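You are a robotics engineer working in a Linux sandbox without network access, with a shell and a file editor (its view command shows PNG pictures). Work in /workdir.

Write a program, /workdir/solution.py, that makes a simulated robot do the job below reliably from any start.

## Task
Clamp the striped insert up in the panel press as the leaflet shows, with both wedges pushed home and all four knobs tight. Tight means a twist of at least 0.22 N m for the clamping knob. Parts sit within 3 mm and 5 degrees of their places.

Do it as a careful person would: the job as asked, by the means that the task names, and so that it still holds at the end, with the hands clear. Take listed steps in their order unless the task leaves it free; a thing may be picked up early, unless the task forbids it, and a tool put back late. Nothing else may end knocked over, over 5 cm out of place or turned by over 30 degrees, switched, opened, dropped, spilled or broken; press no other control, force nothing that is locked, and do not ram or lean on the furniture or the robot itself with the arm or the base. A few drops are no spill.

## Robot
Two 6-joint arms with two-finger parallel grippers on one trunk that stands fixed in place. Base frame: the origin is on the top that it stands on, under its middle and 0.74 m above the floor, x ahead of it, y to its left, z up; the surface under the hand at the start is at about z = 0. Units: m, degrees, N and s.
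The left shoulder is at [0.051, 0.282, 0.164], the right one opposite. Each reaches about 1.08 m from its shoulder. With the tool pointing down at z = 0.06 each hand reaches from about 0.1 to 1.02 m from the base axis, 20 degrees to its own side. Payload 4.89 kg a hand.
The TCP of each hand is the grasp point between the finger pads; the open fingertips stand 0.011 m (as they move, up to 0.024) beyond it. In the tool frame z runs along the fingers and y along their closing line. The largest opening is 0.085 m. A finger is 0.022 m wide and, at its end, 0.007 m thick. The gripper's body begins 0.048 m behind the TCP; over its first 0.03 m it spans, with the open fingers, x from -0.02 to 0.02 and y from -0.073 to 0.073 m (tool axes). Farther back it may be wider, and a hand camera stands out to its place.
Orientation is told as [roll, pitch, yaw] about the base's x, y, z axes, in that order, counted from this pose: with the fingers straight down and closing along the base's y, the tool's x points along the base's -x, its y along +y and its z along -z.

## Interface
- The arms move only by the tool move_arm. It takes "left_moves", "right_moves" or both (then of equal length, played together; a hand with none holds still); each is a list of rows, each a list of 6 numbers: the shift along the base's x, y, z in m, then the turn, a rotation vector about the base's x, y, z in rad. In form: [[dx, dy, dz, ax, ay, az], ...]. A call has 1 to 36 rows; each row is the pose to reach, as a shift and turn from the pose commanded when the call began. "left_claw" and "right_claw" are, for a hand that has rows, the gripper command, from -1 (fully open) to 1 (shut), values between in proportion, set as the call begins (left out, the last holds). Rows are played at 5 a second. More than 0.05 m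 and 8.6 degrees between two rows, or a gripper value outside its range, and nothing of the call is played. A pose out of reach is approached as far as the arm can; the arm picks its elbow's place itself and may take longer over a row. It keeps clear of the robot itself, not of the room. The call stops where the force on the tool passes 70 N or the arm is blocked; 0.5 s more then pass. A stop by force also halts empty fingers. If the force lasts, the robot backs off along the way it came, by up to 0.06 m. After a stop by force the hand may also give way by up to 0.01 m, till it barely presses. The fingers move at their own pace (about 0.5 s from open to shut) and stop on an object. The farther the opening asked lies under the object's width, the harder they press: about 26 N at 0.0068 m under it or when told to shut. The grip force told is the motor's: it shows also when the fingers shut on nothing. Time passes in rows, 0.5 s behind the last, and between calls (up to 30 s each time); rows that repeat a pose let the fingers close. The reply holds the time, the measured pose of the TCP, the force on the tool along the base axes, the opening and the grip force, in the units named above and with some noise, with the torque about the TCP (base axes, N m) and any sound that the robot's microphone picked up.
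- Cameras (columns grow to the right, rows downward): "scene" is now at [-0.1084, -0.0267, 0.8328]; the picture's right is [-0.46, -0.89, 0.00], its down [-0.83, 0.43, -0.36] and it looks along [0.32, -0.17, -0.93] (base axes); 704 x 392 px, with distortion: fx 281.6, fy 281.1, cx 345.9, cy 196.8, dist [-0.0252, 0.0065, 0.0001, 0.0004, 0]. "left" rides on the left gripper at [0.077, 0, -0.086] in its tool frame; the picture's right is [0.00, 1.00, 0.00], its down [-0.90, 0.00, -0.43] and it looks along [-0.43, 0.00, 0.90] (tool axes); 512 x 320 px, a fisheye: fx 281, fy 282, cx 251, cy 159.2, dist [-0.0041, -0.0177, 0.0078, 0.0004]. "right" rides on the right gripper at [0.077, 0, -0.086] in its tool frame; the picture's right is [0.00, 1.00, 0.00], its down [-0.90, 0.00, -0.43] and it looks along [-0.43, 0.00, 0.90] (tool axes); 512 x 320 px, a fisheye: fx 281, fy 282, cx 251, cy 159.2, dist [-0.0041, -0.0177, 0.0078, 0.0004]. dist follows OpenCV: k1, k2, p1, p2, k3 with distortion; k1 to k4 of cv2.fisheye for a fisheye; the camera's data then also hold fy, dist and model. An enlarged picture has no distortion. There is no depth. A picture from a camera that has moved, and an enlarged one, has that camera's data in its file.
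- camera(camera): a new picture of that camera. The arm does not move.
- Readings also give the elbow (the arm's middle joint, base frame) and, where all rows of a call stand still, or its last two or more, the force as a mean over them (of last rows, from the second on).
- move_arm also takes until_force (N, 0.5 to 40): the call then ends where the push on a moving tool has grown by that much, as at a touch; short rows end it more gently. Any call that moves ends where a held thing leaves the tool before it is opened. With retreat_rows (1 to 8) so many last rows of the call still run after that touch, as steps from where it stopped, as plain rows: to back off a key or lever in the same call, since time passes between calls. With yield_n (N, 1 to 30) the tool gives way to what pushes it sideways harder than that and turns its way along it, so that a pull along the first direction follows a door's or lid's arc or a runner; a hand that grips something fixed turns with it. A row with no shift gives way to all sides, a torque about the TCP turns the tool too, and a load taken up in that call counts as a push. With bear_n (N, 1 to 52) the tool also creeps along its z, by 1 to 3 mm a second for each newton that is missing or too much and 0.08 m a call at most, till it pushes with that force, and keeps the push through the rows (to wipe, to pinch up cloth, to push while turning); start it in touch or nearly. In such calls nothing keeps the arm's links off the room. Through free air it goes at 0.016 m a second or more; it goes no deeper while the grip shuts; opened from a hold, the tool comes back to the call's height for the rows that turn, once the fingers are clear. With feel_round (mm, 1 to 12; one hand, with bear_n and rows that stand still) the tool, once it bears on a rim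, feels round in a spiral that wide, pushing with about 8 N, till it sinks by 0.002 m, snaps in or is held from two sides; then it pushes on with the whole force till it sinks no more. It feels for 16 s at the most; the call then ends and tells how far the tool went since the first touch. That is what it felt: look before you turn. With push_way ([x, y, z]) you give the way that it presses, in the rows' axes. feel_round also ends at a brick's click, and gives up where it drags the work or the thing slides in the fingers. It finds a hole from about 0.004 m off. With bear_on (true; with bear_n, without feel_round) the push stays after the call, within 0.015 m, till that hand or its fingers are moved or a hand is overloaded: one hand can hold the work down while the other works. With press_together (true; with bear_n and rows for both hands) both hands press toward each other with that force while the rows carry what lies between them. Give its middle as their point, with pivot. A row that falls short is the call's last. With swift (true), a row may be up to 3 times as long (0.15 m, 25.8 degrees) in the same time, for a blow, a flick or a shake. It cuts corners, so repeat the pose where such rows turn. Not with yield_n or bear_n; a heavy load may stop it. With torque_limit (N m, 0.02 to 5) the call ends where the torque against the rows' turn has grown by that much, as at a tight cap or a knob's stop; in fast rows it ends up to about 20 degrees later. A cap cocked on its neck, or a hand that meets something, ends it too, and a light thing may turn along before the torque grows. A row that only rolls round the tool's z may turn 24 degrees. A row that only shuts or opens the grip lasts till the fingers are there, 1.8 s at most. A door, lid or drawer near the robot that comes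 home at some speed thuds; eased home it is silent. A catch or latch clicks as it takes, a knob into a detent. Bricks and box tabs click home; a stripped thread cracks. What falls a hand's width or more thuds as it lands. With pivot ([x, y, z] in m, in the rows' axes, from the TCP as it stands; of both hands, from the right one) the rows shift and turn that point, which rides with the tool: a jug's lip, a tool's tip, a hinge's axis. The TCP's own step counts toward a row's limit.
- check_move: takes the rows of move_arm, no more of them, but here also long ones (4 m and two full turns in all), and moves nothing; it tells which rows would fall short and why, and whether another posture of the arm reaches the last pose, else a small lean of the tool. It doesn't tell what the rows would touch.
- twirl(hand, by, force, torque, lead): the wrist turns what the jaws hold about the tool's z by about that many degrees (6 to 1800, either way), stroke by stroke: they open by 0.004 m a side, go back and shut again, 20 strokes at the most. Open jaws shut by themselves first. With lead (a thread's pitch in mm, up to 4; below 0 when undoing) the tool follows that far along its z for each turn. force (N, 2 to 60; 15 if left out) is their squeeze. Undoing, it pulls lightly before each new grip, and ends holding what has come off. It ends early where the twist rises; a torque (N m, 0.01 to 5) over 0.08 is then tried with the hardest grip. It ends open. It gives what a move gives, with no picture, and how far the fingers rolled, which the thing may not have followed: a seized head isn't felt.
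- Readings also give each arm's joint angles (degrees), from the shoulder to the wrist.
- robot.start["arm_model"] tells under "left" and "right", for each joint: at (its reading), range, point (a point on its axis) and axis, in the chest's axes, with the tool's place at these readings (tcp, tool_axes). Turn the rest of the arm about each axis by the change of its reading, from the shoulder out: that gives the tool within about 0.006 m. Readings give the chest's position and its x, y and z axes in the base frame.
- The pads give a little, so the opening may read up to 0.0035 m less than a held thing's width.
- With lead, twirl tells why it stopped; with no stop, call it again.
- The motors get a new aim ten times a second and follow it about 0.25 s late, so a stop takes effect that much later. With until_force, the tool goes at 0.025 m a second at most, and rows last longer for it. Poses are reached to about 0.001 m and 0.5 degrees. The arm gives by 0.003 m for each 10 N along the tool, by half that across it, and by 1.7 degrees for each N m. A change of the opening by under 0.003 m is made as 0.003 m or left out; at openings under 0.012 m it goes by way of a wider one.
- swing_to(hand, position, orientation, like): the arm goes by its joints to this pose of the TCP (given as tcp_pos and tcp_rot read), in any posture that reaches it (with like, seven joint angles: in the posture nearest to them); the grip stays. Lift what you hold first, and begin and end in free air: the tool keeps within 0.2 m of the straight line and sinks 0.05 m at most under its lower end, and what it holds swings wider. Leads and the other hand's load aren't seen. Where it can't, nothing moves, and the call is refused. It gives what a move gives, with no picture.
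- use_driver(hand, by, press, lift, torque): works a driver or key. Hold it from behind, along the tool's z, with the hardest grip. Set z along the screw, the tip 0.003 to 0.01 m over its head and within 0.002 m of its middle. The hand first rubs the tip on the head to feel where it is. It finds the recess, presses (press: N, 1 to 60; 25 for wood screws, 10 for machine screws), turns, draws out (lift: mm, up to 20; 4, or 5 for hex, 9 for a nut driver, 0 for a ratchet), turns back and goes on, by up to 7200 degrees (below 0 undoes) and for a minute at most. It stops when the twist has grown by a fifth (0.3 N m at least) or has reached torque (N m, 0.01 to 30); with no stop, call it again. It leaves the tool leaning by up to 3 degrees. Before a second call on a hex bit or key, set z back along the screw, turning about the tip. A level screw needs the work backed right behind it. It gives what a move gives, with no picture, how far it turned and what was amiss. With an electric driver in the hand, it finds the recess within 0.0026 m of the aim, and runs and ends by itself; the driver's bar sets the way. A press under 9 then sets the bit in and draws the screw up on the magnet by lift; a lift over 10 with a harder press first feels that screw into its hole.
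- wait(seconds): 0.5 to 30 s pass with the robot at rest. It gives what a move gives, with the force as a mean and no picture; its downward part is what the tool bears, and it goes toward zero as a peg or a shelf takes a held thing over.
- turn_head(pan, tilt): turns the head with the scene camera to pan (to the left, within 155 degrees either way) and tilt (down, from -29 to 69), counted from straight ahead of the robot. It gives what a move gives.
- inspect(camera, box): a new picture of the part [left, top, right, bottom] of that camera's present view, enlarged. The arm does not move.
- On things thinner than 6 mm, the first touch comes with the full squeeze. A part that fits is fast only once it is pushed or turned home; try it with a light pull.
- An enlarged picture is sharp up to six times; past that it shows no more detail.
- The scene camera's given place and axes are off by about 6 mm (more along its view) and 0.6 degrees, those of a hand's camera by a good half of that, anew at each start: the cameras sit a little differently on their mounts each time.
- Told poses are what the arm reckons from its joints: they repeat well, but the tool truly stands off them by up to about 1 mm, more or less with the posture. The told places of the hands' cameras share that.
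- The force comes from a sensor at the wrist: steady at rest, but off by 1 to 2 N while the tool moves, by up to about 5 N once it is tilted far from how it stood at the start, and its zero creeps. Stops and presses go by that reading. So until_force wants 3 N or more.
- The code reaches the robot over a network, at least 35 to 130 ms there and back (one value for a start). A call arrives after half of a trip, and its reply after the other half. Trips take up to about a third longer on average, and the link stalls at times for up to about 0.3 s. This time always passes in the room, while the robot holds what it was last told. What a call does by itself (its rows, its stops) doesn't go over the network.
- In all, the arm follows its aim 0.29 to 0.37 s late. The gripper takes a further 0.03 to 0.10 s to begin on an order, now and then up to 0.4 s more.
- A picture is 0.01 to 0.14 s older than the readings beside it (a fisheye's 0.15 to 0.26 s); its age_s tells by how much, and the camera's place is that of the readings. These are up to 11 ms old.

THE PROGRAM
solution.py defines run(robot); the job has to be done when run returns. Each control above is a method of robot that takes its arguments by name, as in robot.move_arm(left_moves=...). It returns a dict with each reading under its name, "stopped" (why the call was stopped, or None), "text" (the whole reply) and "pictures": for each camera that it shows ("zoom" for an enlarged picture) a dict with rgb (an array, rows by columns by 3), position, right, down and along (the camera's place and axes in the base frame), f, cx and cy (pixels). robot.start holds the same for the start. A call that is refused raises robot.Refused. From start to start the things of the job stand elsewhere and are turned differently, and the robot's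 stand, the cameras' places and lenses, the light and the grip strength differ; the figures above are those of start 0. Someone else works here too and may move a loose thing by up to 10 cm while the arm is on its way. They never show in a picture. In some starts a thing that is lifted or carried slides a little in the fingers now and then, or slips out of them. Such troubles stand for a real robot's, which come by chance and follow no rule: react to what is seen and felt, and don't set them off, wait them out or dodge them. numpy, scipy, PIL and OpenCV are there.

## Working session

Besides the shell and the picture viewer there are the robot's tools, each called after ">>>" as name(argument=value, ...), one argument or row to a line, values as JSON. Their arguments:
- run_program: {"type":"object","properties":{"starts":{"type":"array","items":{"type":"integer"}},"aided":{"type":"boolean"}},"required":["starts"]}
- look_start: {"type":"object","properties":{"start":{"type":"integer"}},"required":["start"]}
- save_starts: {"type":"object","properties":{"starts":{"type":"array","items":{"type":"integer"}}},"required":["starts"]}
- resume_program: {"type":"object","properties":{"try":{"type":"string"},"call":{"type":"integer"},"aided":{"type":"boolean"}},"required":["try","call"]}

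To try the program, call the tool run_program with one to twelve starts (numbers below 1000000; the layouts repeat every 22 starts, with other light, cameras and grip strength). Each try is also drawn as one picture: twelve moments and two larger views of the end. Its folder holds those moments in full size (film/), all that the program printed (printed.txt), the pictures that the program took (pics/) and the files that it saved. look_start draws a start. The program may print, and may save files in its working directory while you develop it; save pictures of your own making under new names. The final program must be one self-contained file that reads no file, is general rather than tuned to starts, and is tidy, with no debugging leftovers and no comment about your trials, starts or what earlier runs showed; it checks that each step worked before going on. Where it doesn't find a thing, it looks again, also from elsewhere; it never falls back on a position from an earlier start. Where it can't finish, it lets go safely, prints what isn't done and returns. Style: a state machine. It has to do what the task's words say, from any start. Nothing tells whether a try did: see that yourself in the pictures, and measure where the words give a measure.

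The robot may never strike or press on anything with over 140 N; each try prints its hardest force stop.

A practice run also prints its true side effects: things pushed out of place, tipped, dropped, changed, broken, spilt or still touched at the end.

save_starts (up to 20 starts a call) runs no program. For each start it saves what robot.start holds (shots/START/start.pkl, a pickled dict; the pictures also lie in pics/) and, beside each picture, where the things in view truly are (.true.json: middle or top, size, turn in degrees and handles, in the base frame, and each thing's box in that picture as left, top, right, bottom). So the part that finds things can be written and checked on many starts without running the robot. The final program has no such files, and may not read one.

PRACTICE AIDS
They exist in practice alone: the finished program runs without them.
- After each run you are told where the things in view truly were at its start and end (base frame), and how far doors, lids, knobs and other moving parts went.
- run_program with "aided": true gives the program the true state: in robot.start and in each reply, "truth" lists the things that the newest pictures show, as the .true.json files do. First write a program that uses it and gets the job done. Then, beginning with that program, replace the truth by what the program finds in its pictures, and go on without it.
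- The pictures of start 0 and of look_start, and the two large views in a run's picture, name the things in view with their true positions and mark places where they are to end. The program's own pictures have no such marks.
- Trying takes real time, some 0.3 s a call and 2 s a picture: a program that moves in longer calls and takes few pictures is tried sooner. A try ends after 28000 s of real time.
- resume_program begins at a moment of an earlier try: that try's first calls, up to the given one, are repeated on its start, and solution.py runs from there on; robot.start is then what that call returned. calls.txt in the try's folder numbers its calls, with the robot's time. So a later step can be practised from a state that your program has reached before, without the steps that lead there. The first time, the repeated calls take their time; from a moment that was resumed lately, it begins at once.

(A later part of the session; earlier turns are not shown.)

```bash
cd /workdir && cat src/4_plan.py src/5_cell.py
```

```text
# ---------------------------------------------------------------- room to move

CRUISE = 0.115
TALL = 0.1
KNOB_OPENING = 0.043
LEAN, LEAN_BACK = math.radians(50), math.radians(-35)
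LEANING_HAND = np.array([(-0.03, 0.09, 0.0, 0.072, 0.0), (0.09, 0.16, 0.0, 0.07, 0.036), (0.16, 0.28, 0.0, 0.07, 0.09),
                         (-0.14, -0.03, 0.0, 0.045, 0.018)])
LEANING_WRIST = np.array([(-0.16, 0.06, 0.0, 0.13, 0.135)])


class Room:
    """What stands in the way, as points on the tops of things. What overhangs counts as solid."""

    def __init__(self, points):
        self.points = points

    def near(self, point, radius):
        return Room(self.points[np.linalg.norm(self.points[:, :2] - point[:2], axis=1) < radius])

    def between(self, low, high=np.inf):
        return Room(self.points[(self.points[:, 2] > low) & (self.points[:, 2] <= high)])

    def offsets(self, pose, boxes, enough):
        """How far beside and how far under each box the points are that may come within this distance."""
        points = self.points[self.points[:, 2] > pose[2] + boxes[:, 4].min() - enough]
        x, y = to_local(level(pose), points[:, :2]).T
        close = ((x > boxes[:, 0].min() - enough) & (x < boxes[:, 1].max() + enough)
                 & (abs(y) < boxes[:, 3].max() + enough))
        x, y, z = x[close], abs(y[close]), points[close, 2]
        x0, x1, y0, y1, underside = boxes.T[..., None]
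        beside = np.hypot(np.maximum(x0 - x, x - x1).clip(0), np.maximum(y0 - y, y - y1).clip(0))
        return beside, pose[2] + underside - z

    def clearance(self, pose, boxes, enough=0.02):
        """The least distance from these boxes of a hand at this pose to anything."""
        beside, under = self.offsets(pose, boxes, enough)
        return float(np.hypot(beside, under.clip(0)).min(initial=enough))

    def floor(self, pose, boxes, margin, over=0.014):
        """The height, that of the pose at least, at which the boxes pass over all that is within the margin."""
        beside, under = self.offsets(pose, boxes, max(margin, over))
        return pose[2] + float((over - under[beside <= margin]).max(initial=0.0))


def part_box(part, droop=0.0):
    """A part as a box in the frame in which it is given."""
    body = part.body
    x, y = body.outline.T
    return np.array([(x.min(), x.max(), 0.0, abs(y).max(), body.foot - droop)])


def space_round(part, room, enough):
    """How near the part is to anything that rises over its underside."""
    return room.clearance(pose_at(part.frame, 0.0), part_box(Part(part.kind, np.zeros(3), -1.0)), enough)


@dataclass
class Grip:
    """A way to set the hand on something. load is the part in the hand's level frame, shift a way to drag it."""
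    pose: np.ndarray
    opening: float
    cost: float = 0.0
    part: Part = None
    load: Part = None
    shift: np.ndarray = None


def holds(part):
    """Places of the hand in a part's level frame, each with a cost.

    They keep a long part's end under the camera, and the top of a tumbled knob facing it.
    """
    kind = part.kind
    if kind.round:
        up = to_local((0, 0, part.frame[2]), part.up)
        facing = math.degrees(math.atan2(up[1], up[0])) if any(part.tilt) else 0.0
        turns = np.arange(0, 360, 60 if kind is KNOB and not part.astray else 15)
        slopes = np.hypot(up[0], up[1]) * ring(1.0, len(turns))
        return [(compose((0, 0, facing + turn), (aside, 0, 0)), 200 * abs(aside) + 12 * abs(y) + 6 * part.tumbled * x)
                for turn, (x, y) in zip(turns, slopes)
                for aside in ((0.0, 0.0065, -0.0065) if any(part.tilt) else (0.0,))]
    if kind is WEDGE:
        return [((x, 0.0, flip), cost + flip / 120) for x, cost in ((0.023, 0.0), (0.008, 3.0)) for flip in (0, 180)]
    least = kind.length / 2 - (0.081 if kind is CAUL else 0.074)
    return [(compose((0, 0, flip), (-least - more, 0, 0)), 40 * more)
            for flip in (0.0, 180.0) for more in (0.0, 0.008, 0.016, 0.024)]


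def grip_depth(part):
    """How far under a part's waist the fingertips go."""
    if part.kind is WASHER:
        return 0.003 if part.z == RAIL_TOP or any(part.tilt) else 0.0015
    if part.tumbled and part.kind is not KNOB:
        return -0.002
    return {BAR: 0.001, CAUL: 0.004, KNOB: 0.006}.get(part.kind, 0.003)


def grips_on(part, room):
    """The grips for which there is room, best first."""
    kind, grips = part.kind, []
    room = room.near(part.frame, kind.length / 2 + 0.13)
    if space_round(part, room.between(TALL), 0.005) < 0.005:
        return grips
    if part.z != RAIL_TOP:
        room = room.between(part.body.foot + 0.001)
    lowest = 0.0 if kind is WASHER else part.body.foot + 0.002
    for place, cost in holds(part):
        along = 0.0 if kind.round else place[0]
        x, y, z = posed(part.state, np.array([along, 0.0, kind.waist]))
        frame, span = compose((x, y, part.frame[2]), np.subtract(place, (along, 0, 0))), part.span(along)
        pose = pose_at(frame, max(z - grip_depth(part), lowest) + tip_length(span))
        margin, opening = max((min(0.7 * play, room.clearance(pose, hand_boxes(span + 2 * play))), span + 2 * play)
                              for play in (0.007, 0.0045, 0.003, 0.002))
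        overhead = room.between(TALL).clearance(pose, hand_boxes(opening))
        if margin > 0.0013 and overhead > 0.004:
            load = Part(kind, relative(frame, part.frame), part.z - pose[2], tilt=part.tilt)
            grips.append(Grip(pose, opening, cost + 1000 * (0.005 - margin) + 50 * (0.02 - overhead), part, load))
    return sorted(grips, key=lambda grip: grip.cost)


def righting(load, width):
    """The ways, as yaws in the hand's frame, in which a lean of the hand turns a tumbled load towards its underside."""
    kind, (x, y, _) = load.kind, load.up
    if kind.round:
        return (0.0,) if load.tumbled and abs(y) < 0.3 and x < 0.3 else ()
    flat_width = Part(kind, np.zeros(3)).span(to_local(load.frame, (0.0, 0.0))[0])
    return (90.0, -90.0) if abs(width - kind.height) < abs(width - flat_width) - 0.001 else ()


def space_to_lean(arm, frame, room):
    """The clearance of a hand that leans along this frame's x with its fingers on the bench; 0 if the arm can't.

    The wrist has to stay out of the back of the neighbours' benches, where their leaflets stand.
    """
    wrist, leaning_back = to_world(frame, [(0.27 * math.sin(lean), 0.0) for lean in (LEAN, LEAN_BACK)])
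    heading, reach = arm.heading(wrist)
    forearm = compose((*wrist, heading), (0.0, arm.side * WRIST_OFFSET / 2, 0.0))
    within = abs(forearm[1]) < (0.54 if forearm[0] < 0.38 else 0.43) and arm.heading(leaning_back)[1] > 0.27
    if abs(wrap(frame[2] - heading)) > 90 or not 0.25 < reach < 0.82 or not within:
        return 0.0
    return min(room.clearance(pose_at(frame, 0.0), LEANING_HAND), room.clearance(pose_at(forearm, 0.0), LEANING_WRIST))


def fingertips_on(part):
    """Ways to bear on a part's top: with both fingertips, or with one of the open hand."""
    kind = part.kind
    opening = max(0.0, 0.4 * kind.length - 0.016)
    for turn, aside in itertools.product((90.0, -90.0), (0.0, 0.005, -0.005)):
        yield compose(part.frame, (0.0, aside, turn)), opening, 100 * abs(aside)
    for share, yaw, finger in itertools.product((0.0, 0.35, -0.35), range(0, 360, 15), (0.046, -0.046)):
        spot = to_world(part.frame, (share * kind.length, 0.0))
        yield compose((*spot, yaw), (0.0, finger, 0.0)), FULL_OPENING, 3.0 + 5 * abs(share)


def drags_for(part, room):
    """Ways to draw a hemmed-in part to where it can be taken, best first."""
    kind, drags = part.kind, []
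    room = room.near(part.frame, kind.length / 2 + 0.22)
    beside = room.between(part.z + 0.003, TALL)
    tightest = space_round(part, beside, 0.003)
    for way in ring(1.0, 8) @ turn_z(part.frame[2])[:2, :2].T:
        ends = []
        for length in np.arange(0.004, 0.09, 0.004):
            moved = Part(kind, part.frame + [*(way * length), 0], part.z, tilt=part.tilt)
            if space_round(moved, beside, 0.003) < tightest - 1e-4 or len(ends) > 4:
                break
            ends += [(grip.cost + 50 * length, length) for grip in grips_on(moved, room)[:1]]
        for frame, opening, cost in fingertips_on(part) if ends else ():
            pose, shift = pose_at(frame, part.z + kind.height + tip_length(opening)), way * min(ends)[1]
            margin = min(room.clearance(pose + [*(shift * share), 0, 0], hand_boxes(opening), 0.008)
                         for share in (0.0, 0.5, 1.0))
            if margin > 0.002:
                drags.append(Grip(pose, opening, min(ends)[0] + cost + 300 * (0.008 - margin), part, shift=shift))
    return sorted(drags, key=lambda drag: drag.cost)


def sweep(arm, pose, room):
    """The highest and the lowest yaw of the widest roll that the hand can make round a knob here."""
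    room, boxes = room.between(TALL).near(pose, 0.2), hand_boxes(KNOB_OPENING)

    def free(yaw):
        turned = np.array([*pose[:3], yaw])
        return room.clearance(turned, boxes) > 0.002 and arm.clear_of_itself(turned, boxes)

    yaws = arm.heading(pose)[0] + np.arange(160, -161, -2.5)
    widest = max((list(run) for is_free, run in itertools.groupby(yaws, free) if is_free), key=len, default=[])
    if len(widest) < 4:
        raise Trouble("there is no room to turn the knob")
    return widest[0], widest[-1]


def courses(arm, start, goal):
    """Ways across: straight, round the arm's base, and with the turn or a bend in one half."""
    def through(*corners):
        path = [corners[0]]
        for a, b in zip(corners, corners[1:]):
            count = 1 + int(np.linalg.norm(b[:2] - a[:2]) / 0.015 + abs(b[3] - a[3]) / 8)
            path += list(np.linspace(a, b, count + 1)[1:])

    yield through(start, goal)
    yield through(start, *arm.arc(start, goal, 8))
    middle = (start + goal) / 2
    for ahead, yaw in itertools.product((0.0, 0.12), (start[3], goal[3])):
        yield through(start, np.array([middle[0] + ahead, *middle[1:3], yaw]), goal)


def routes(arm, goal, boxes, room, lowest):
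    """Clear paths to a pose that stay as low as what they cross allows, best first."""
    start, goal = arm.aim, arm.unwound(goal)
    low, tall = room.between(-1.0, TALL), room.between(TALL)
    margin = 0.9 * min(tall.clearance(pose, boxes) for pose in (start, goal))
    found = []
    for path in courses(arm, start, goal):
        path[:, 2] = lowest
        floors = np.array([max(low.floor(pose, boxes, 0.018), tall.floor(pose, boxes, margin)) for pose in path])
        floors[[0, -1]] = np.maximum(floors[[0, -1]], [start[2], goal[2]])
        moves = abs(np.diff(path, axis=0))
        along = np.r_[0.0, np.cumsum(np.hypot(moves[:, 0], moves[:, 1]) + 0.0015 * moves[:, 3])]
        path[:, 2] = (floors - (abs(along[:, None] - along) - 0.015).clip(0)).max(1)
        if floors.max() < 0.42 and all(arm.clear_of_itself(pose, boxes) for pose in path):
            found.append((floors.max() + 0.2 * along[-1], [*path, goal]))
    return [path for _, path in sorted(found, key=lambda way: way[0])]


# ---------------------------------------------------------------- the bench and the arms

GAZES = ((0, 62), (0, 52), (-20, 58), (20, 58))


class Cell:
    """The two arms and what is known of the bench."""

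    def __init__(self, robot):
        self.robot = robot
        self.arms = [Arm(robot, hand) for hand in HANDS]
        self.press = None
        self.gaze = GAZES[0]
        self.scene_press = None
        self.feet = [Prism(ring(0.085, 16, arm.base), 0.0, top) for top in (0.05, 0.25) for arm in self.arms]
        self.fixed = np.vstack([prism.roof() for prism in POST + self.feet])
        self.shades = []
        self.loose = []
        self.vacant = []
        self.seated = []
        self.load = None

    # -- what is where

    def on_press(self, pose):
        """A pose that is given in the press's frame, in the base frame."""
        return pose_at(compose(self.press, level(pose)), pose[2])

    def bodies(self, without=None, loose=None):
        """The press, what sits in it and the loose parts."""
        parts = [*(self.loose if loose is None else loose),
                 *(part.placed(self.press) for part in self.seated if part is not without)]
        return [prism.placed(self.press) for prism in PRESS_BODY] + [p.body for p in parts if p is not without]

    def room(self, without=None):
        return Room(np.vstack([self.fixed, *(prism.roof() for prism in self.bodies(without))]))

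    def boxes(self, opening=None):
        """The hand at its present opening and at this one, and its load, which may droop on the way."""
        boxes = hand_boxes(self.arm.width)
        if opening is not None:
            boxes = np.vstack([boxes[:5], hand_boxes(opening)])
        return boxes if self.load is None else np.vstack([boxes, part_box(self.load, 0.08 * self.load.kind.length)])

    # -- moving about

    def park(self, arm):
        if arm.parked:
            return
        arm.lean = np.zeros(3)
        heading, reach = arm.heading(arm.aim)
        up = pose_at(level(arm.aim), max(arm.aim[2], min(0.38, arm.ceiling(arm.aim))))
        high = np.array([*arm.point_at(heading, min(reach, 0.72)), 0.38, arm.aim[3]])
        ready = arm.raised(np.clip(arm.side * heading, -15, 160), 0.38)
        if not arm.follow([up, high, *arm.arc(high, ready), *arm.arc(ready, arm.raised(160, 0.45))]):
            raise Trouble(f"the {arm.hand} arm was stopped on its way aside")
        arm.parked = True

    def use(self, arm):
        """Make this the working arm, with the other one out of its way."""
        for other in self.arms:
            if other is not arm:
                self.park(other)
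        self.arm, was_parked, arm.parked = arm, arm.parked, False
        if was_parked and not arm.follow(arm.arc(arm.aim, arm.raised(-15, 0.38))):
            raise Trouble(f"the {arm.hand} arm was stopped on its way to the bench")
        if arm.press is not None:
            self.press = arm.press

    def route(self, goal, then=None, opening=None):
        """A path to the goal that the arm can follow, and on to a second pose; None if there is none."""
        arm = self.arm
        beyond = [] if then is None else [arm.unwound(then)]
        if any(abs(arm.roll(pose)) > ROLL_LIMIT for pose in (goal, *beyond)):
            return None
        lowest = CRUISE if self.load is None else 0.034 - self.load.body.foot
        for path in routes(arm, goal, self.boxes(opening), self.room(), lowest)[:3]:
            if not arm.shortfall(path + beyond):
                return path
        return None

    def travel(self, path, opening=None):
        """Follow a path, the slower the nearer it comes to things."""
        if path is None:
            raise Trouble("no clear way leads there")
        room, boxes = self.room(), self.boxes(opening)
        gaps = np.array([room.clearance(pose, boxes, 0.075) for pose in (self.arm.aim, *path)])
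        steps = np.clip(0.6 * np.minimum(gaps[1:], gaps[:-1]), 0.012, 0.045 if self.load is None else 0.02)
        if not self.arm.follow(path, step=steps, hold=2, opening=opening):
            raise Trouble(f"the arm was stopped on its way: {self.arm.reply['stopped']}")
        self.arm.settle()

    def effort(self, arm, pose):
        """What it costs to work at this pose with this arm."""
        reach = arm.heading(pose)[1]
        if not 0.16 < reach < 0.88 or abs(arm.roll(pose)) > ROLL_LIMIT:
            return np.inf
        return 30 * max(0.0, 0.25 - reach, reach - 0.7) + abs(arm.roll(pose)) / 200

    def reach(self, grips, above, extra=lambda arm, grip: 0.0):
        """Bring an empty hand this far over the cheapest grip that an arm can get to; that grip."""
        options = [(grip.cost + self.effort(arm, grip.pose) + extra(arm, grip)
                    + (abs(wrap(grip.pose[3] - arm.aim[3])) / 200 if arm is self.arm else 2.0), arm, grip)
                   for grip in grips for arm in self.arms]
        options = sorted((option for option in options if option[0] < np.inf), key=lambda option: option[0])
        for arm in dict.fromkeys(option[1] for option in options):
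            self.use(arm)
            for grip in [option[2] for option in options if option[1] is arm][:10]:
                path = self.route(grip.pose + [0, 0, above, 0], grip.pose, grip.opening)
                if path:
                    self.travel(path, grip.opening)
                    return grip
        return None

    def shift(self, pose, step=0.012, **options):
        if not self.arm.line(pose, step=step, **options):
            raise Trouble(f"the hand was stopped: {self.arm.reply['stopped']}")

    def height(self, z):
        """The present aim at another height."""
        return pose_at(level(self.arm.aim), z)

    def rise(self, by=0.03, to=CRUISE):
        pose = self.height(max(to, self.arm.aim[2] + by))
        if self.load is not None or not self.arm.line(pose, step=0.012, hold=1):
            self.shift(pose, hold=1)
        if self.arm.lean.any():
            self.arm.lean_to(np.zeros(3))
        self.arm.settle()

    def lower(self, z, force=6.0, step=0.004):
        """Go down to this height or to a touch; how far above it the hand ends."""
        self.arm.line(self.height(z), step=step, until_force=force)
        return self.arm.position[2] - z

    def grip(self, opening):
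        """Set the opening and wait for the fingers."""
        self.arm.send([self.arm.aim], opening)

    def holding(self, part):
        """Whether the fingers press on something as wide as this part."""
        return part.fits(self.arm.width) and self.arm.read("grasp_force") > 5

    # -- looking

    def overview(self):
        for arm in self.arms:
            self.park(arm)
        self.robot.turn_head(pan=self.gaze[0], tilt=self.gaze[1])
        boxes = [[u - 125, v - 69, u + 125, v + 69] for u in (235, 465) for v in (160, 285)]
        return [View(self.robot.inspect(camera="scene", box=b)["pictures"]["zoom"]) for b in boxes]

    def calibrate(self, arm):
        """Find the press with this hand's camera from several sides, and with it the camera's true mount."""
        self.use(arm)
        corners = to_world(self.press, np.insert(PLATE, 2, FENCE_TOP, axis=1))
        views = []
        for x, y, z, yaw in ((0.0, 0.06, 0.24, 0), (0.0, -0.09, 0.18, 0), (0.0, -0.02, 0.16, -90),
                             (-0.03, 0.0, 0.16, -170), (0.03, 0.03, 0.14, 80)):
            path = self.route(self.on_press((x, arm.side * y, z, arm.side * yaw)), opening=FULL_OPENING)
            if path:
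                self.travel(path, FULL_OPENING)
                views.append(arm.look(corners))
        if len(views) < 3:
            raise Trouble("the press can't be looked at from enough sides")
        state = [*self.press[:2], 0.0, self.press[2], 0.0, 0.0]
        rough = fit_edges(views[:1], PRESS_EDGES, state, [0.012, 0.012, 0.004, 1.0, 0, 0])
        fit = fit_edges(views, PRESS_EDGES, rough.state * [1, 1, 0, 1, 0, 0], [0.004, 0.004, 0, 0.6, 0, 0],
                        mount_spread=[0.003] * 3 + [0.4] * 3)
        if not fit.holds(0.7, 500):
            raise Trouble("the hand's camera doesn't make out the press")
        arm.mount, arm.press = fit.mount, fit.frame
        self.press = arm.press

    def map_fixtures(self, views, seen_press):
        """Note the leaflet and the wall."""
        leaflet, back = find_leaflet(views, seen_press), find_back_edge(views, seen_press)
        wall = compose(self.press, (back + 0.005, 0.0, 0.0))
        self.fixed = np.vstack([prism.roof() for prism in POST + self.feet + [p.placed(wall) for p in WALL]])
        self.shades = [Prism(box(0.0, 1.0, -1.0, 1.0), 0.0, 0.001).placed(wall), *POST[:2], *self.feet[:2]]
        if leaflet is not None:
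            leaflet = compose(self.press, relative(seen_press, leaflet))
            self.fixed = np.vstack([self.fixed, to_world(leaflet, LEAFLET_POINTS)])
            self.shades.append(LEAFLET_SHADE.placed(leaflet))

    def note(self, found, wanted):
        """Keep the likeliest of these findings and of the older ones as the loose parts.

        The neighbours' things lie farther off.
        """
        def likelihood(part):
            return part.score - 0.2 * (abs(to_local(self.press, part.frame[:2])[1]) > 0.44)
        older = [part for part in self.loose if not any(overlap(part, new) and part.kind is new.kind for new in found)]
        self.loose = []
        for part in sorted(found + older, key=likelihood, reverse=True):
            if wanted.count(part.kind) > sum(other.kind is part.kind for other in self.loose):
                self.loose.append(part)

    def map_parts(self, views, seen, kinds, wanted):
        """Find loose parts in the overview, after laying its press on the one that the hands saw."""
        offset = compose(seen.frame, inverse(self.press))
        views = [view.within(offset, seen.state[2]) for view in views]
        found = find_parts(views, kinds, (-0.12, -0.62), (0.75, 0.62), self.bodies(loose=[]) + self.shades)
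        self.note([part for part in found
                   if not any(part.kind is gone.kind and overlap(part, gone) for gone in self.vacant)], wanted)

    def map_behind_press(self, wanted):
        """The press hides what lies close behind it from the head: look there with a hand."""
        strip = to_world(self.press, box(0.11, 0.21, -0.21, 0.21))
        if self.hover(strip.mean(0), 0.24):
            view = self.arm.look(np.insert(strip, 2, 0.0, axis=1))
            kinds = [kind for kind in KINDS if kind is not WASHER]
            found = find_parts([view], kinds, strip.min(0), strip.max(0), self.bodies(loose=[]) + self.shades)
            self.note([part for part in found if part.score > 0.7], wanted)

    def map_rail(self):
        """The washers lie on a rail: its ridge runs along the line that most of them are on."""
        spots = np.array([part.frame[:2] for part in self.loose if part.kind is WASHER])
        lines = [np.array([*a, math.degrees(math.atan2(*(b - a)[::-1]))])
                 for a, b in itertools.combinations(spots, 2)]
        if lines:
            line = min(lines, key=lambda f: np.minimum(abs(to_local(f, spots)[:, 1]), 0.01).sum())
            along = to_local(line, spots)[:, 0]
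            ridge = Prism(box(along.min() - 0.04, along.max() + 0.04, -0.004, 0.004), 0.0, RAIL_TOP)
            self.fixed = np.vstack([self.fixed, ridge.placed(line).roof()])

    def locate(self, part):
        """Look for the part under the hand, and note it and its neighbours where they are. None if it's gone."""
        reach = part.kind.length / 2 + 0.035
        view = self.arm.look(np.insert(ring(reach, 12, part.frame[:2]), 2, part.z + 0.01, axis=1))
        self.loose.remove(part)
        cover = [prism.placed(self.press) for prism in PRESS_BODY] + self.shades
        if part.astray:
            found = [refine([view], part, cover, 0.002)]
        else:
            low, high = part.frame[:2] - reach - 0.02, part.frame[:2] + reach + 0.02
            found = find_parts([view], [part.kind], low, high, cover, part.z)
        found = [p for p in found if p.score > (0.55 if part.astray else 0.65) and p.distance(part.frame) < 0.03]
        if not found:
            self.vacant.append(part)
            return None
        part = min(found, key=lambda p: p.distance(part.frame))
        for index, other in enumerate(self.loose):
            if space_round(part, Room(other.body.roof()), 0.035) < 0.035:
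                seen = refine([view], other, [*cover, part.body], 0.004)
                if seen.score > 0.6:
                    self.loose[index] = seen
        self.loose.append(part)
        return part

    def measure_load(self, slack):
        """Look where the part is in the hand; the view."""
        arm, load = self.arm, self.load
        frame, z = level(arm.pose), arm.position[2]
        near, reach = load.body.outline[:, 0].min(), load.kind.width / 2 + 0.015 + slack
        window = box(max(near - 0.02 - slack, -0.11), 0.02, -reach, reach)
        view = arm.look(to_world(frame, np.insert(window, 2, z + load.z + load.kind.height, axis=1)))
        held = fit_held(view.within(frame, z), load, slack) if self.holding(load) else None
        if held is None:
            raise Trouble(f"the {load.kind.name} doesn't show in the hand as it should")
        self.load = held
        if abs(held.tilt[0]) > (2.8 if held.kind.length >= BAR.length else 6.0):
            raise Trouble(f"the {load.kind.name} has tipped in the fingers")
        return view

    def press_in(self, view):
        """The press's frame as a view from the hand shows it."""
        cover = [part.placed(self.press).body for part in self.seated]
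        if self.load is not None:
            cover.append(self.load.placed(level(self.arm.pose), self.arm.position[2]).body)
        fit = fit_edges([view.within(self.press, 0.0, cover)], PRESS_EDGES, np.zeros(6),
                        [0.0006, 0.0006, 0, 0.1, 0, 0], search=False)
        return compose(self.press, fit.frame) if fit.holds(0.55, 12) else self.press

    def inspect_seat(self, part, slack=0.002):
        """The fit, in the press's frame, of a part that should sit there; None if it doesn't show."""
        kind = part.kind
        corners = posed(part.placed(self.press).state, kind.edges.points)
        view = self.arm.look(np.vstack([corners + [dx, dy, 0] for dx, dy in ring(0.02, 4)]))
        view = view.within(self.press_in(view))
        view.cover += PRESS_BODY[1:] + [other.body for other in self.seated if other.body.top > part.body.top + 0.001]
        spread = {WASHER: [0.0005, 0.0005, 0.004, 0, 0, 0], KNOB: [0.0005, 0.0005, 0.004, 20.0, 0, 0]}.get(
            kind, [slack, slack, 0.0005, 0.7, 1.0, 0])
        fit = fit_edges([view], kind.edges, part.state, spread)
        return fit if fit.holds(0.55, 20) else None

    def hover(self, point, z):
        """Bring an open hand over this spot, or near it; whether that could be done."""
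        room, boxes = self.room(), hand_boxes(FULL_OPENING)
        grips = [Grip(np.array([*(point[:2] + aside), z, yaw]), FULL_OPENING, 40 * np.linalg.norm(aside))
                 for aside in (np.zeros(2), *ring(0.04, 8), *ring(0.08, 8)) for yaw in range(0, 360, 45)]
        return self.reach([grip for grip in grips if room.clearance(grip.pose, boxes) > 0.012], 0.0) is not None

    def rested(self, part, views, cover):
        """The part set level on what is under it, if the views bear that out."""
        flat = Part(part.kind, np.array([*part.middle[:2], part.frame[2]]))
        under = Room(np.vstack([self.fixed, *(prism.roof() for prism in self.bodies(loose=[]))]))
        footprint = part_box(Part(part.kind, np.zeros(3))) * 0.7
        under = under.between(0.0, part.body.foot + 0.006)
        flat.z = round(under.floor(pose_at(flat.frame, 0.0), footprint, 0.001, 0.0), 4)
        if abs(part.middle[2] - flat.middle[2]) > 0.006:
            return part
        flat = refine(views, flat, cover, 0.002)
        return flat if flat.score > max(0.7, part.score - (0.15 if part.up[2] > 0.995 else 0.06)) else part

    def scan(self, kind, point, wanted):
        """Look down on this spot from three places, and note the parts of this kind there, however they lie."""
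        if not self.hover(point, 0.22):
            return
        arm, reach = self.arm, 0.12 + kind.length / 2
        window = np.insert(ring(reach, 12, point[:2]), 2, 0.02, axis=1)
        views, middle = [arm.look(window)], arm.aim
        for aside in to_world((0, 0, middle[3]), [(-0.04, 0.05), (-0.04, -0.05), (0.04, 0.05), (0.04, -0.05)]):
            path = self.route(middle + [*aside, 0, 0]) if len(views) < 3 else None
            if path:
                self.travel(path)
                views.append(arm.look(window))
        self.note(self.strays_in(views, kind, point), wanted)

    def possible(self, part):
        """Whether a part can lie like this: neither in the air nor within something."""
        points = posed(part.state, (WHOLE_KNOB if part.kind is KNOB else part.kind.edges).points)
        bodies = self.bodies(loose=[other for other in self.loose if other.kind is not part.kind])
        sunk = max(-points[:, 2].min(), *(prism.depth(points) for prism in bodies))
        borne = sunk > -0.005 or cdist(points, Room(self.fixed).near(part.frame, 0.13).points).min(initial=1.0) < 0.007
        return borne and sunk < 0.0048 and not (part.kind is WASHER and part.tumbled)

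    def strays_in(self, views, kind, point):
        reach = 0.12 + kind.length / 2
        cover = self.bodies(loose=[part for part in self.loose if part.kind is not kind]) + self.shades
        seated = [part.placed(self.press) for part in self.seated if part.kind is kind]
        found = [part for part in find_strays(views, kind, point[:2] - reach, point[:2] + reach, cover, self.possible)
                 if not any(overlap(part, other) and part.z < other.z + 0.01 for other in seated)]
        return [self.rested(part, views, cover) for part in distinct(found)]
```

```bash
cd /workdir && sed -n 1,330p src/6_job.py
```

```text
# ---------------------------------------------------------------- the job

WEDGE_HOME = 0.0665
LEAD = 0.00125
RUN_DOWN = 1500.0
TIGHT = 0.4
PATIENCE = 10


@dataclass(eq=False)
class Step:
    """A part's place in the press, and where it is set down before it is pushed there."""
    home: Part
    landing: np.ndarray


def leaflet_steps():
    steps, edge = [], FENCE_X
    for kind in (MAPLE, WALNUT, PADAUK, WALNUT, MAPLE, BAR):
        home = np.array([edge - kind.width / 2, 0.0, 90.0])
        steps.append(Step(Part(kind, home, PLATE_TOP), home - [0.0088 if kind is BAR else 0.018, 0, 0]))
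        edge -= kind.width
    for side in (-1, 1):
        home = np.array([edge - 0.0076, side * WEDGE_HOME, side * 94.09])
        steps.append(Step(Part(WEDGE, home, PLATE_TOP), home + [-0.0022, side * 0.031, 0]))
    caul_z = PLATE_TOP + MAPLE.height
    seats = [Part(CAUL, np.array([0.0, y, 0.0]), caul_z) for y in (-STUD_Y, STUD_Y)]
    for kind, z in ((WASHER, caul_z + CAUL.height), (KNOB, caul_z + CAUL.height + WASHER.height)):
        seats += [Part(kind, np.array([*stud, 0.0]), z) for stud in STUDS]
    return steps + [Step(seat, seat.frame) for seat in seats]


class Job(Cell):
    """The state machine. Each state is a method that returns the next one."""

    def __init__(self, robot):
        super().__init__(robot)
        self.steps = leaflet_steps()
        self.slack_knobs = [step.home for step in self.steps if step.home.kind is KNOB]
        self.slack_knobs.sort(key=lambda knob: (knob.frame[1], -knob.frame[0]))
        self.surveyed = False
        self.part = None
        self.way = None
        self.placed = None
        self.lost_at = None
        self.blocked = []
        self.cramped = None
        self.troubles = 0
        self.repeats = 0

    def run(self, state):
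        while state is not None:
            try:
                state = state()
            except (Trouble, self.robot.Refused) as trouble:
                print(f"{state.__name__}: {trouble}")
                self.troubles += 1
                state = self.recover if self.troubles < PATIENCE else self.give_up

    @property
    def step(self):
        return self.steps[0]

    @property
    def kind(self):
        return self.step.home.kind

    @property
    def due(self):
        """The steps that may come next: like parts in like places are taken in any order."""
        return list(itertools.takewhile(lambda step: step.home.kind is self.kind, self.steps))

    @property
    def wanted(self):
        return [step.home.kind for step in self.steps]

    @property
    def at_hand(self):
        """The loose parts of the kind that is due."""
        return [part for part in self.loose if part.kind is self.kind]

    @property
    def missing(self):
        """Whether a part of the kind that is due is unaccounted for."""
        return len(self.at_hand) < self.wanted.count(self.kind)

    @property
    def height_to_pass(self):
        """How far over its seat the present part clears what it has to go into."""
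        top = STUD_TOP if self.kind in (CAUL, WASHER, KNOB) else PLATE_TOP + MAPLE.height
        return top - self.step.home.z

    def choose(self, step):
        self.steps.insert(0, self.steps.pop(self.steps.index(step)))

    def landings(self, step, load, press):
        """The poses of the hand that bring this load to a step's landing."""
        period = 15.0 if load.kind.round else load.kind.period
        return [pose_at(compose(compose(press, step.landing + [0, 0, turn]), inverse(load.frame)), step.home.z - load.z)
                for turn in np.arange(0, 360, period)]

    # -- finding and taking a part

    def survey(self):
        """Find the press, calibrate the hands' cameras on it, and map the bench."""
        self.gaze = GAZES[self.troubles % len(GAZES)]
        views = self.overview()
        seen = find_press(views)
        if seen is None:
            raise Trouble("the press isn't in sight")
        self.press, self.scene_press = seen.frame, seen
        levelled = [view.within(np.zeros(3), seen.state[2]) for view in views]
        self.map_fixtures(levelled, seen.frame)
        for arm in self.arms:
            self.calibrate(arm)
        self.map_fixtures(levelled, seen.frame)
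        self.map_parts(views, seen, KINDS, self.wanted)
        self.map_rail()
        self.map_behind_press(self.wanted)
        self.surveyed, self.troubles = True, 0
        return self.approach

    def ways_to_take(self, parts):
        """Grips on these parts, and drags too where no grip is an easy one."""
        ways = [grip for part in parts for grip in grips_on(part, self.room(part))]
        if not ways or (min(way.cost for way in ways) > 2.5 and self.repeats < 2):
            ways += [drag for part in parts for drag in drags_for(part, self.room(part))]
        for way, pose in itertools.product(ways, self.blocked):
            way.cost += 3.0 * (np.linalg.norm(way.pose[:2] - pose[:2]) < 0.005 and abs(wrap(way.pose[3] - pose[3])) < 8)
        return ways

    def placing_effort(self, arm, way):
        if way.load is None or way.part.tumbled:
            return 1.5 + 10 * (way.part.tumbled and arm is self.cramped)
        return min(5.0, *(self.effort(arm, pose) for step in self.due
                          for pose in self.landings(step, way.load, self.press)))

    def approach(self):
        """Bring a hand over the easiest part of the kind that is due, and look at it. One that is astray goes first."""
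        if not self.steps:
            return self.tighten
        if not self.at_hand:
            return self.search
        parts = [part for part in self.at_hand if part.astray] or self.at_hand
        way = self.reach(self.ways_to_take(parts), 0.085, self.placing_effort)
        self.part = parts[0] if way is None else way.part
        self.lost_at = self.part.frame[:2]
        if way is None:
            self.vacant.append(self.part)
            raise Trouble(f"no hand can get at a {self.kind.name}")
        self.part = self.locate(self.part)
        if self.part is None:
            raise Trouble(f"the {self.kind.name} isn't where it was seen")
        return self.close_in

    def close_in(self):
        """Set the hand just over the part; the hand that has seen it, if it can."""
        self.way = self.reach(self.ways_to_take([self.part]), 0.03,
                              lambda arm, way: self.placing_effort(arm, way) + 20 * (arm is not self.arm))
        if self.way is None:
            raise Trouble(f"there is no room to take the {self.kind.name}")
        return self.pick if self.way.shift is None else self.draw_clear

    def pick(self):
        """Take the part and lift it. One that lay aslant or tumbled is laid down level first.

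        A washer is not squeezed hard, and the fingers feel for what it lies on, or they would ride up over it.
        """
        arm, part, grip = self.arm, self.part, self.way
        kind = part.kind
        short = self.lower(grip.pose[2])
        if short > max(0.0022, kind.height - kind.waist + grip_depth(part) - 0.005):
            self.blocked.append(grip.pose)
            raise Trouble(f"the fingers met something beside the {kind.name}")
        if kind is WASHER and part.z != RAIL_TOP and not any(part.tilt):
            self.lower(grip.pose[2] - 0.004, 4.0, 0.001)
            skimming = arm.position[2] + tip_length(kind.width) - tip_length(arm.width) + 0.0002
            arm.send([self.height(skimming if arm.reply["stopped"] else grip.pose[2])] * 2)
        self.grip(kind.width - 0.002 if kind is WASHER else 0.0)
        if not self.holding(part):
            raise Trouble(f"the fingers didn't shut on the {kind.name}")
        self.load = Part(kind, grip.load.frame, part.z - arm.position[2], tilt=part.tilt)
        self.loose.remove(part)
        self.shift(self.height(arm.aim[2] + 0.02), step=0.007, hold=1)
        self.repeats = 0
        if any(part.tilt):
            self.troubles += 1
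            return self.put_aside
        self.measure_load(0.008)
        return self.carry

    def draw_clear(self):
        """Draw a part that is hemmed in a little way along the bench, with fingertips on its top."""
        part, drag = self.part, self.way
        self.repeats += 1
        if self.repeats > 5 or self.lower(drag.pose[2] - 0.002, step=0.003) > 0.0055:
            self.blocked.append(drag.pose)
            raise Trouble(f"the {part.kind.name} can't be drawn clear")
        self.arm.line(self.arm.aim + [*drag.shift, 0, 0], step=0.002, bear_n=8.0)
        self.rise()
        part.frame = part.frame + [*drag.shift, 0]
        return self.approach

    # -- putting it in its place

    def carry(self):
        """Take the load over its landing; a knob so that the wrist has its whole roll ahead."""
        arm, room, options = self.arm, self.room(), []
        boxes = hand_boxes(arm.width + 0.006)
        for step in self.due:
            poses = self.landings(step, self.load, self.press)
            if self.kind is KNOB:
                poses = [np.array([*poses[0][:3], sweep(arm, poses[0], room)[0]])]
            options += [(self.effort(arm, pose) + abs(arm.unwound(pose)[3] - arm.aim[3]) / 200
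                         + np.linalg.norm(pose[:2] - arm.aim[:2])
                         - 200 * room.clearance(pose + [0, 0, 0.012, 0], boxes), step, pose) for pose in poses]
        for _, step, pose in sorted(options, key=lambda option: option[0])[:10]:
            path = self.route(pose + [0, 0, self.height_to_pass + 0.012, 0], pose)
            if path:
                self.choose(step)
                self.travel(path)
                return self.seat
        raise Trouble(f"this hand can't take the {self.kind.name} to its place")

    def line_up(self, slack, above):
        """Look, and bring the load this far over its landing; the hand's pose at the landing."""
        arm = self.arm
        press = self.press_in(self.measure_load(slack))
        poses = self.landings(self.step, self.load, press)
        pose = arm.unwound(min(poses, key=lambda p: abs(wrap(p[3] - arm.aim[3]))))
        if self.kind.round:
            over_stud = (*compose(press, self.step.landing)[:2], arm.aim[3])
            pose = pose_at(compose(over_stud, (*-self.load.frame[:2], 0)), pose[2])
        elif self.kind.length == BAR.length:
            pose = pose_at(compose(level(pose), (-0.0003, 0.0, 0.0)), pose[2])
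        self.shift(pose + [0, 0, above, 0], hold=2)
        return pose

    def wiggle(self, pose, offsets):
        """Slide the load about on what it has met, bearing lightly, and go down again."""
        arm = self.arm
        z = arm.position[2] - 0.0015
        arm.follow([pose_at(compose(level(pose), (x, y, 0.0)), z) for x, y in offsets], step=0.001, until_force=20.0)
        arm.line(pose_at(level(pose), z))
        self.lower(pose[2], step=0.003)

    def seat(self):
        """Lower the load into its place.

        A washer is let go just over the caul, which a push there would tip, and the bar
        just over the plate, since only the very fingertip fits in between it and the staves.
        """
        arm, kind = self.arm, self.kind
        above = self.height_to_pass + 0.004
        self.line_up(0.006, above + 0.002)
        pose = self.line_up(0.0015, above)
        pose[:2] += np.clip(arm.aim[:2] - arm.position[:2], -0.0006, 0.0006)
        highest = pose[2] + {BAR: 0.0065, WASHER: 0.007, KNOB: 0.0105}.get(kind, 0.0025)
        pose[2] += 0.004 if kind in (BAR, WASHER, KNOB) else -0.002
        arm.line(pose, step=0.003, until_force=6.0)
        for radius in (0.0015, 0.0025):
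            if arm.position[2] > highest and self.holding(self.load):
                lengthwise = [(0, 0), (radius + 0.001, 0), (-radius - 0.001, 0)]
                self.wiggle(pose, lengthwise if kind.length == BAR.length else ring(radius, 8))
        if not self.holding(self.load):
            raise Trouble(f"the {kind.name} has left the fingers")
        if arm.position[2] > highest:
            raise Trouble(f"the {kind.name} doesn't go down")
        return self.start_thread if kind is KNOB else self.let_go

    def note_placed(self):
        self.placed = Part(self.kind, self.step.landing.copy(), self.step.home.z)
        self.seated.append(self.placed)
        self.load, self.repeats = None, 0

    def let_go(self):
        self.grip(self.arm.width + (0.004 if self.kind is BAR else 0.0055))
        self.note_placed()
        self.rise()
        if self.kind.length == BAR.length:
            return self.push_up
        return self.drive_wedge if self.kind is WEDGE else self.check

    def set_fingers_down(self, x, y):
        """Set the shut fingers just over the plate at this spot of the press; their pose in its frame."""
        poses = [np.array([x, y, PLATE_TOP + 0.0035 + tip_length(0.0), yaw]) for yaw in (90.0, -90.0)]
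        room, boxes = self.room().between(TALL), hand_boxes(0.0)
        grips = [Grip(pose, 0.0, -200 * room.clearance(pose, boxes)) for pose in map(self.on_press, poses)]
        grip = self.reach(grips, 0.02)
        if grip is None:
            raise Trouble(f"no hand can get behind the {self.kind.name}")
        pose = poses[grip is grips[1]]
        self.arm.line(self.on_press(pose), step=0.004, until_force=6.0)
        if self.arm.position[2] > pose[2] + 0.002:
            raise Trouble(f"the fingers met something behind the {self.kind.name}")
        return pose

    def push_up(self):
        """Push the stave or bar against what is there before it."""
        part, home = self.placed, self.step.home
        pose = self.set_fingers_down(part.frame[0] - part.kind.width / 2 - 0.018, 0.0)
        pose[0] = home.frame[0] - part.kind.width / 2 - 0.0125
        self.arm.line(self.on_press(pose + [0.003, 0, 0, 0]), step=0.003, until_force=15.0)
        part.frame = home.frame.copy()
        self.shift(self.on_press(pose - [0.005, 0, 0, 0]))
        self.rise()
        return self.check

    def drive_wedge(self):
        """Push the wedge along the bar to its place: by its thick end, or back by its thin one."""
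        wedge, home = self.placed, self.step.home
        out = math.copysign(1.0, wedge.frame[1] - home.frame[1])
        reach = out * (WEDGE.length / 2 + 0.011)
        pose = self.set_fingers_down(-0.082 if out * home.frame[1] > 0 else -0.088, wedge.frame[1] + reach + out * 0.006)
        arm, pose[1] = self.arm, home.frame[1] + reach
        if arm.line(self.on_press(pose + [0, out * 0.002, 0, 0]), step=0.002, until_force=10.0):
            lag = np.clip(to_local(self.press, arm.position[:2])[1] - pose[1] - out * 0.002, -0.001, 0.001)
            arm.line(self.on_press(pose - [0, lag, 0, 0]), step=0.001, until_force=10.0)
        wedge.frame = np.array([home.frame[0], to_local(self.press, arm.position[:2])[1] - reach, home.frame[2]])
        self.shift(self.on_press(pose + [0, wedge.frame[1] - home.frame[1] + out * 0.005, 0, 0]))
        self.rise()
        return self.check

    def check(self):
        """Look whether the part sits in its place, and push it again if it doesn't."""
        part, home = self.placed, self.step.home
        spot = part.placed(self.press).frame
        seen = self.inspect_seat(part)
        if seen is None and self.hover(spot, 0.16):
            seen = self.inspect_seat(part, 0.006)
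```

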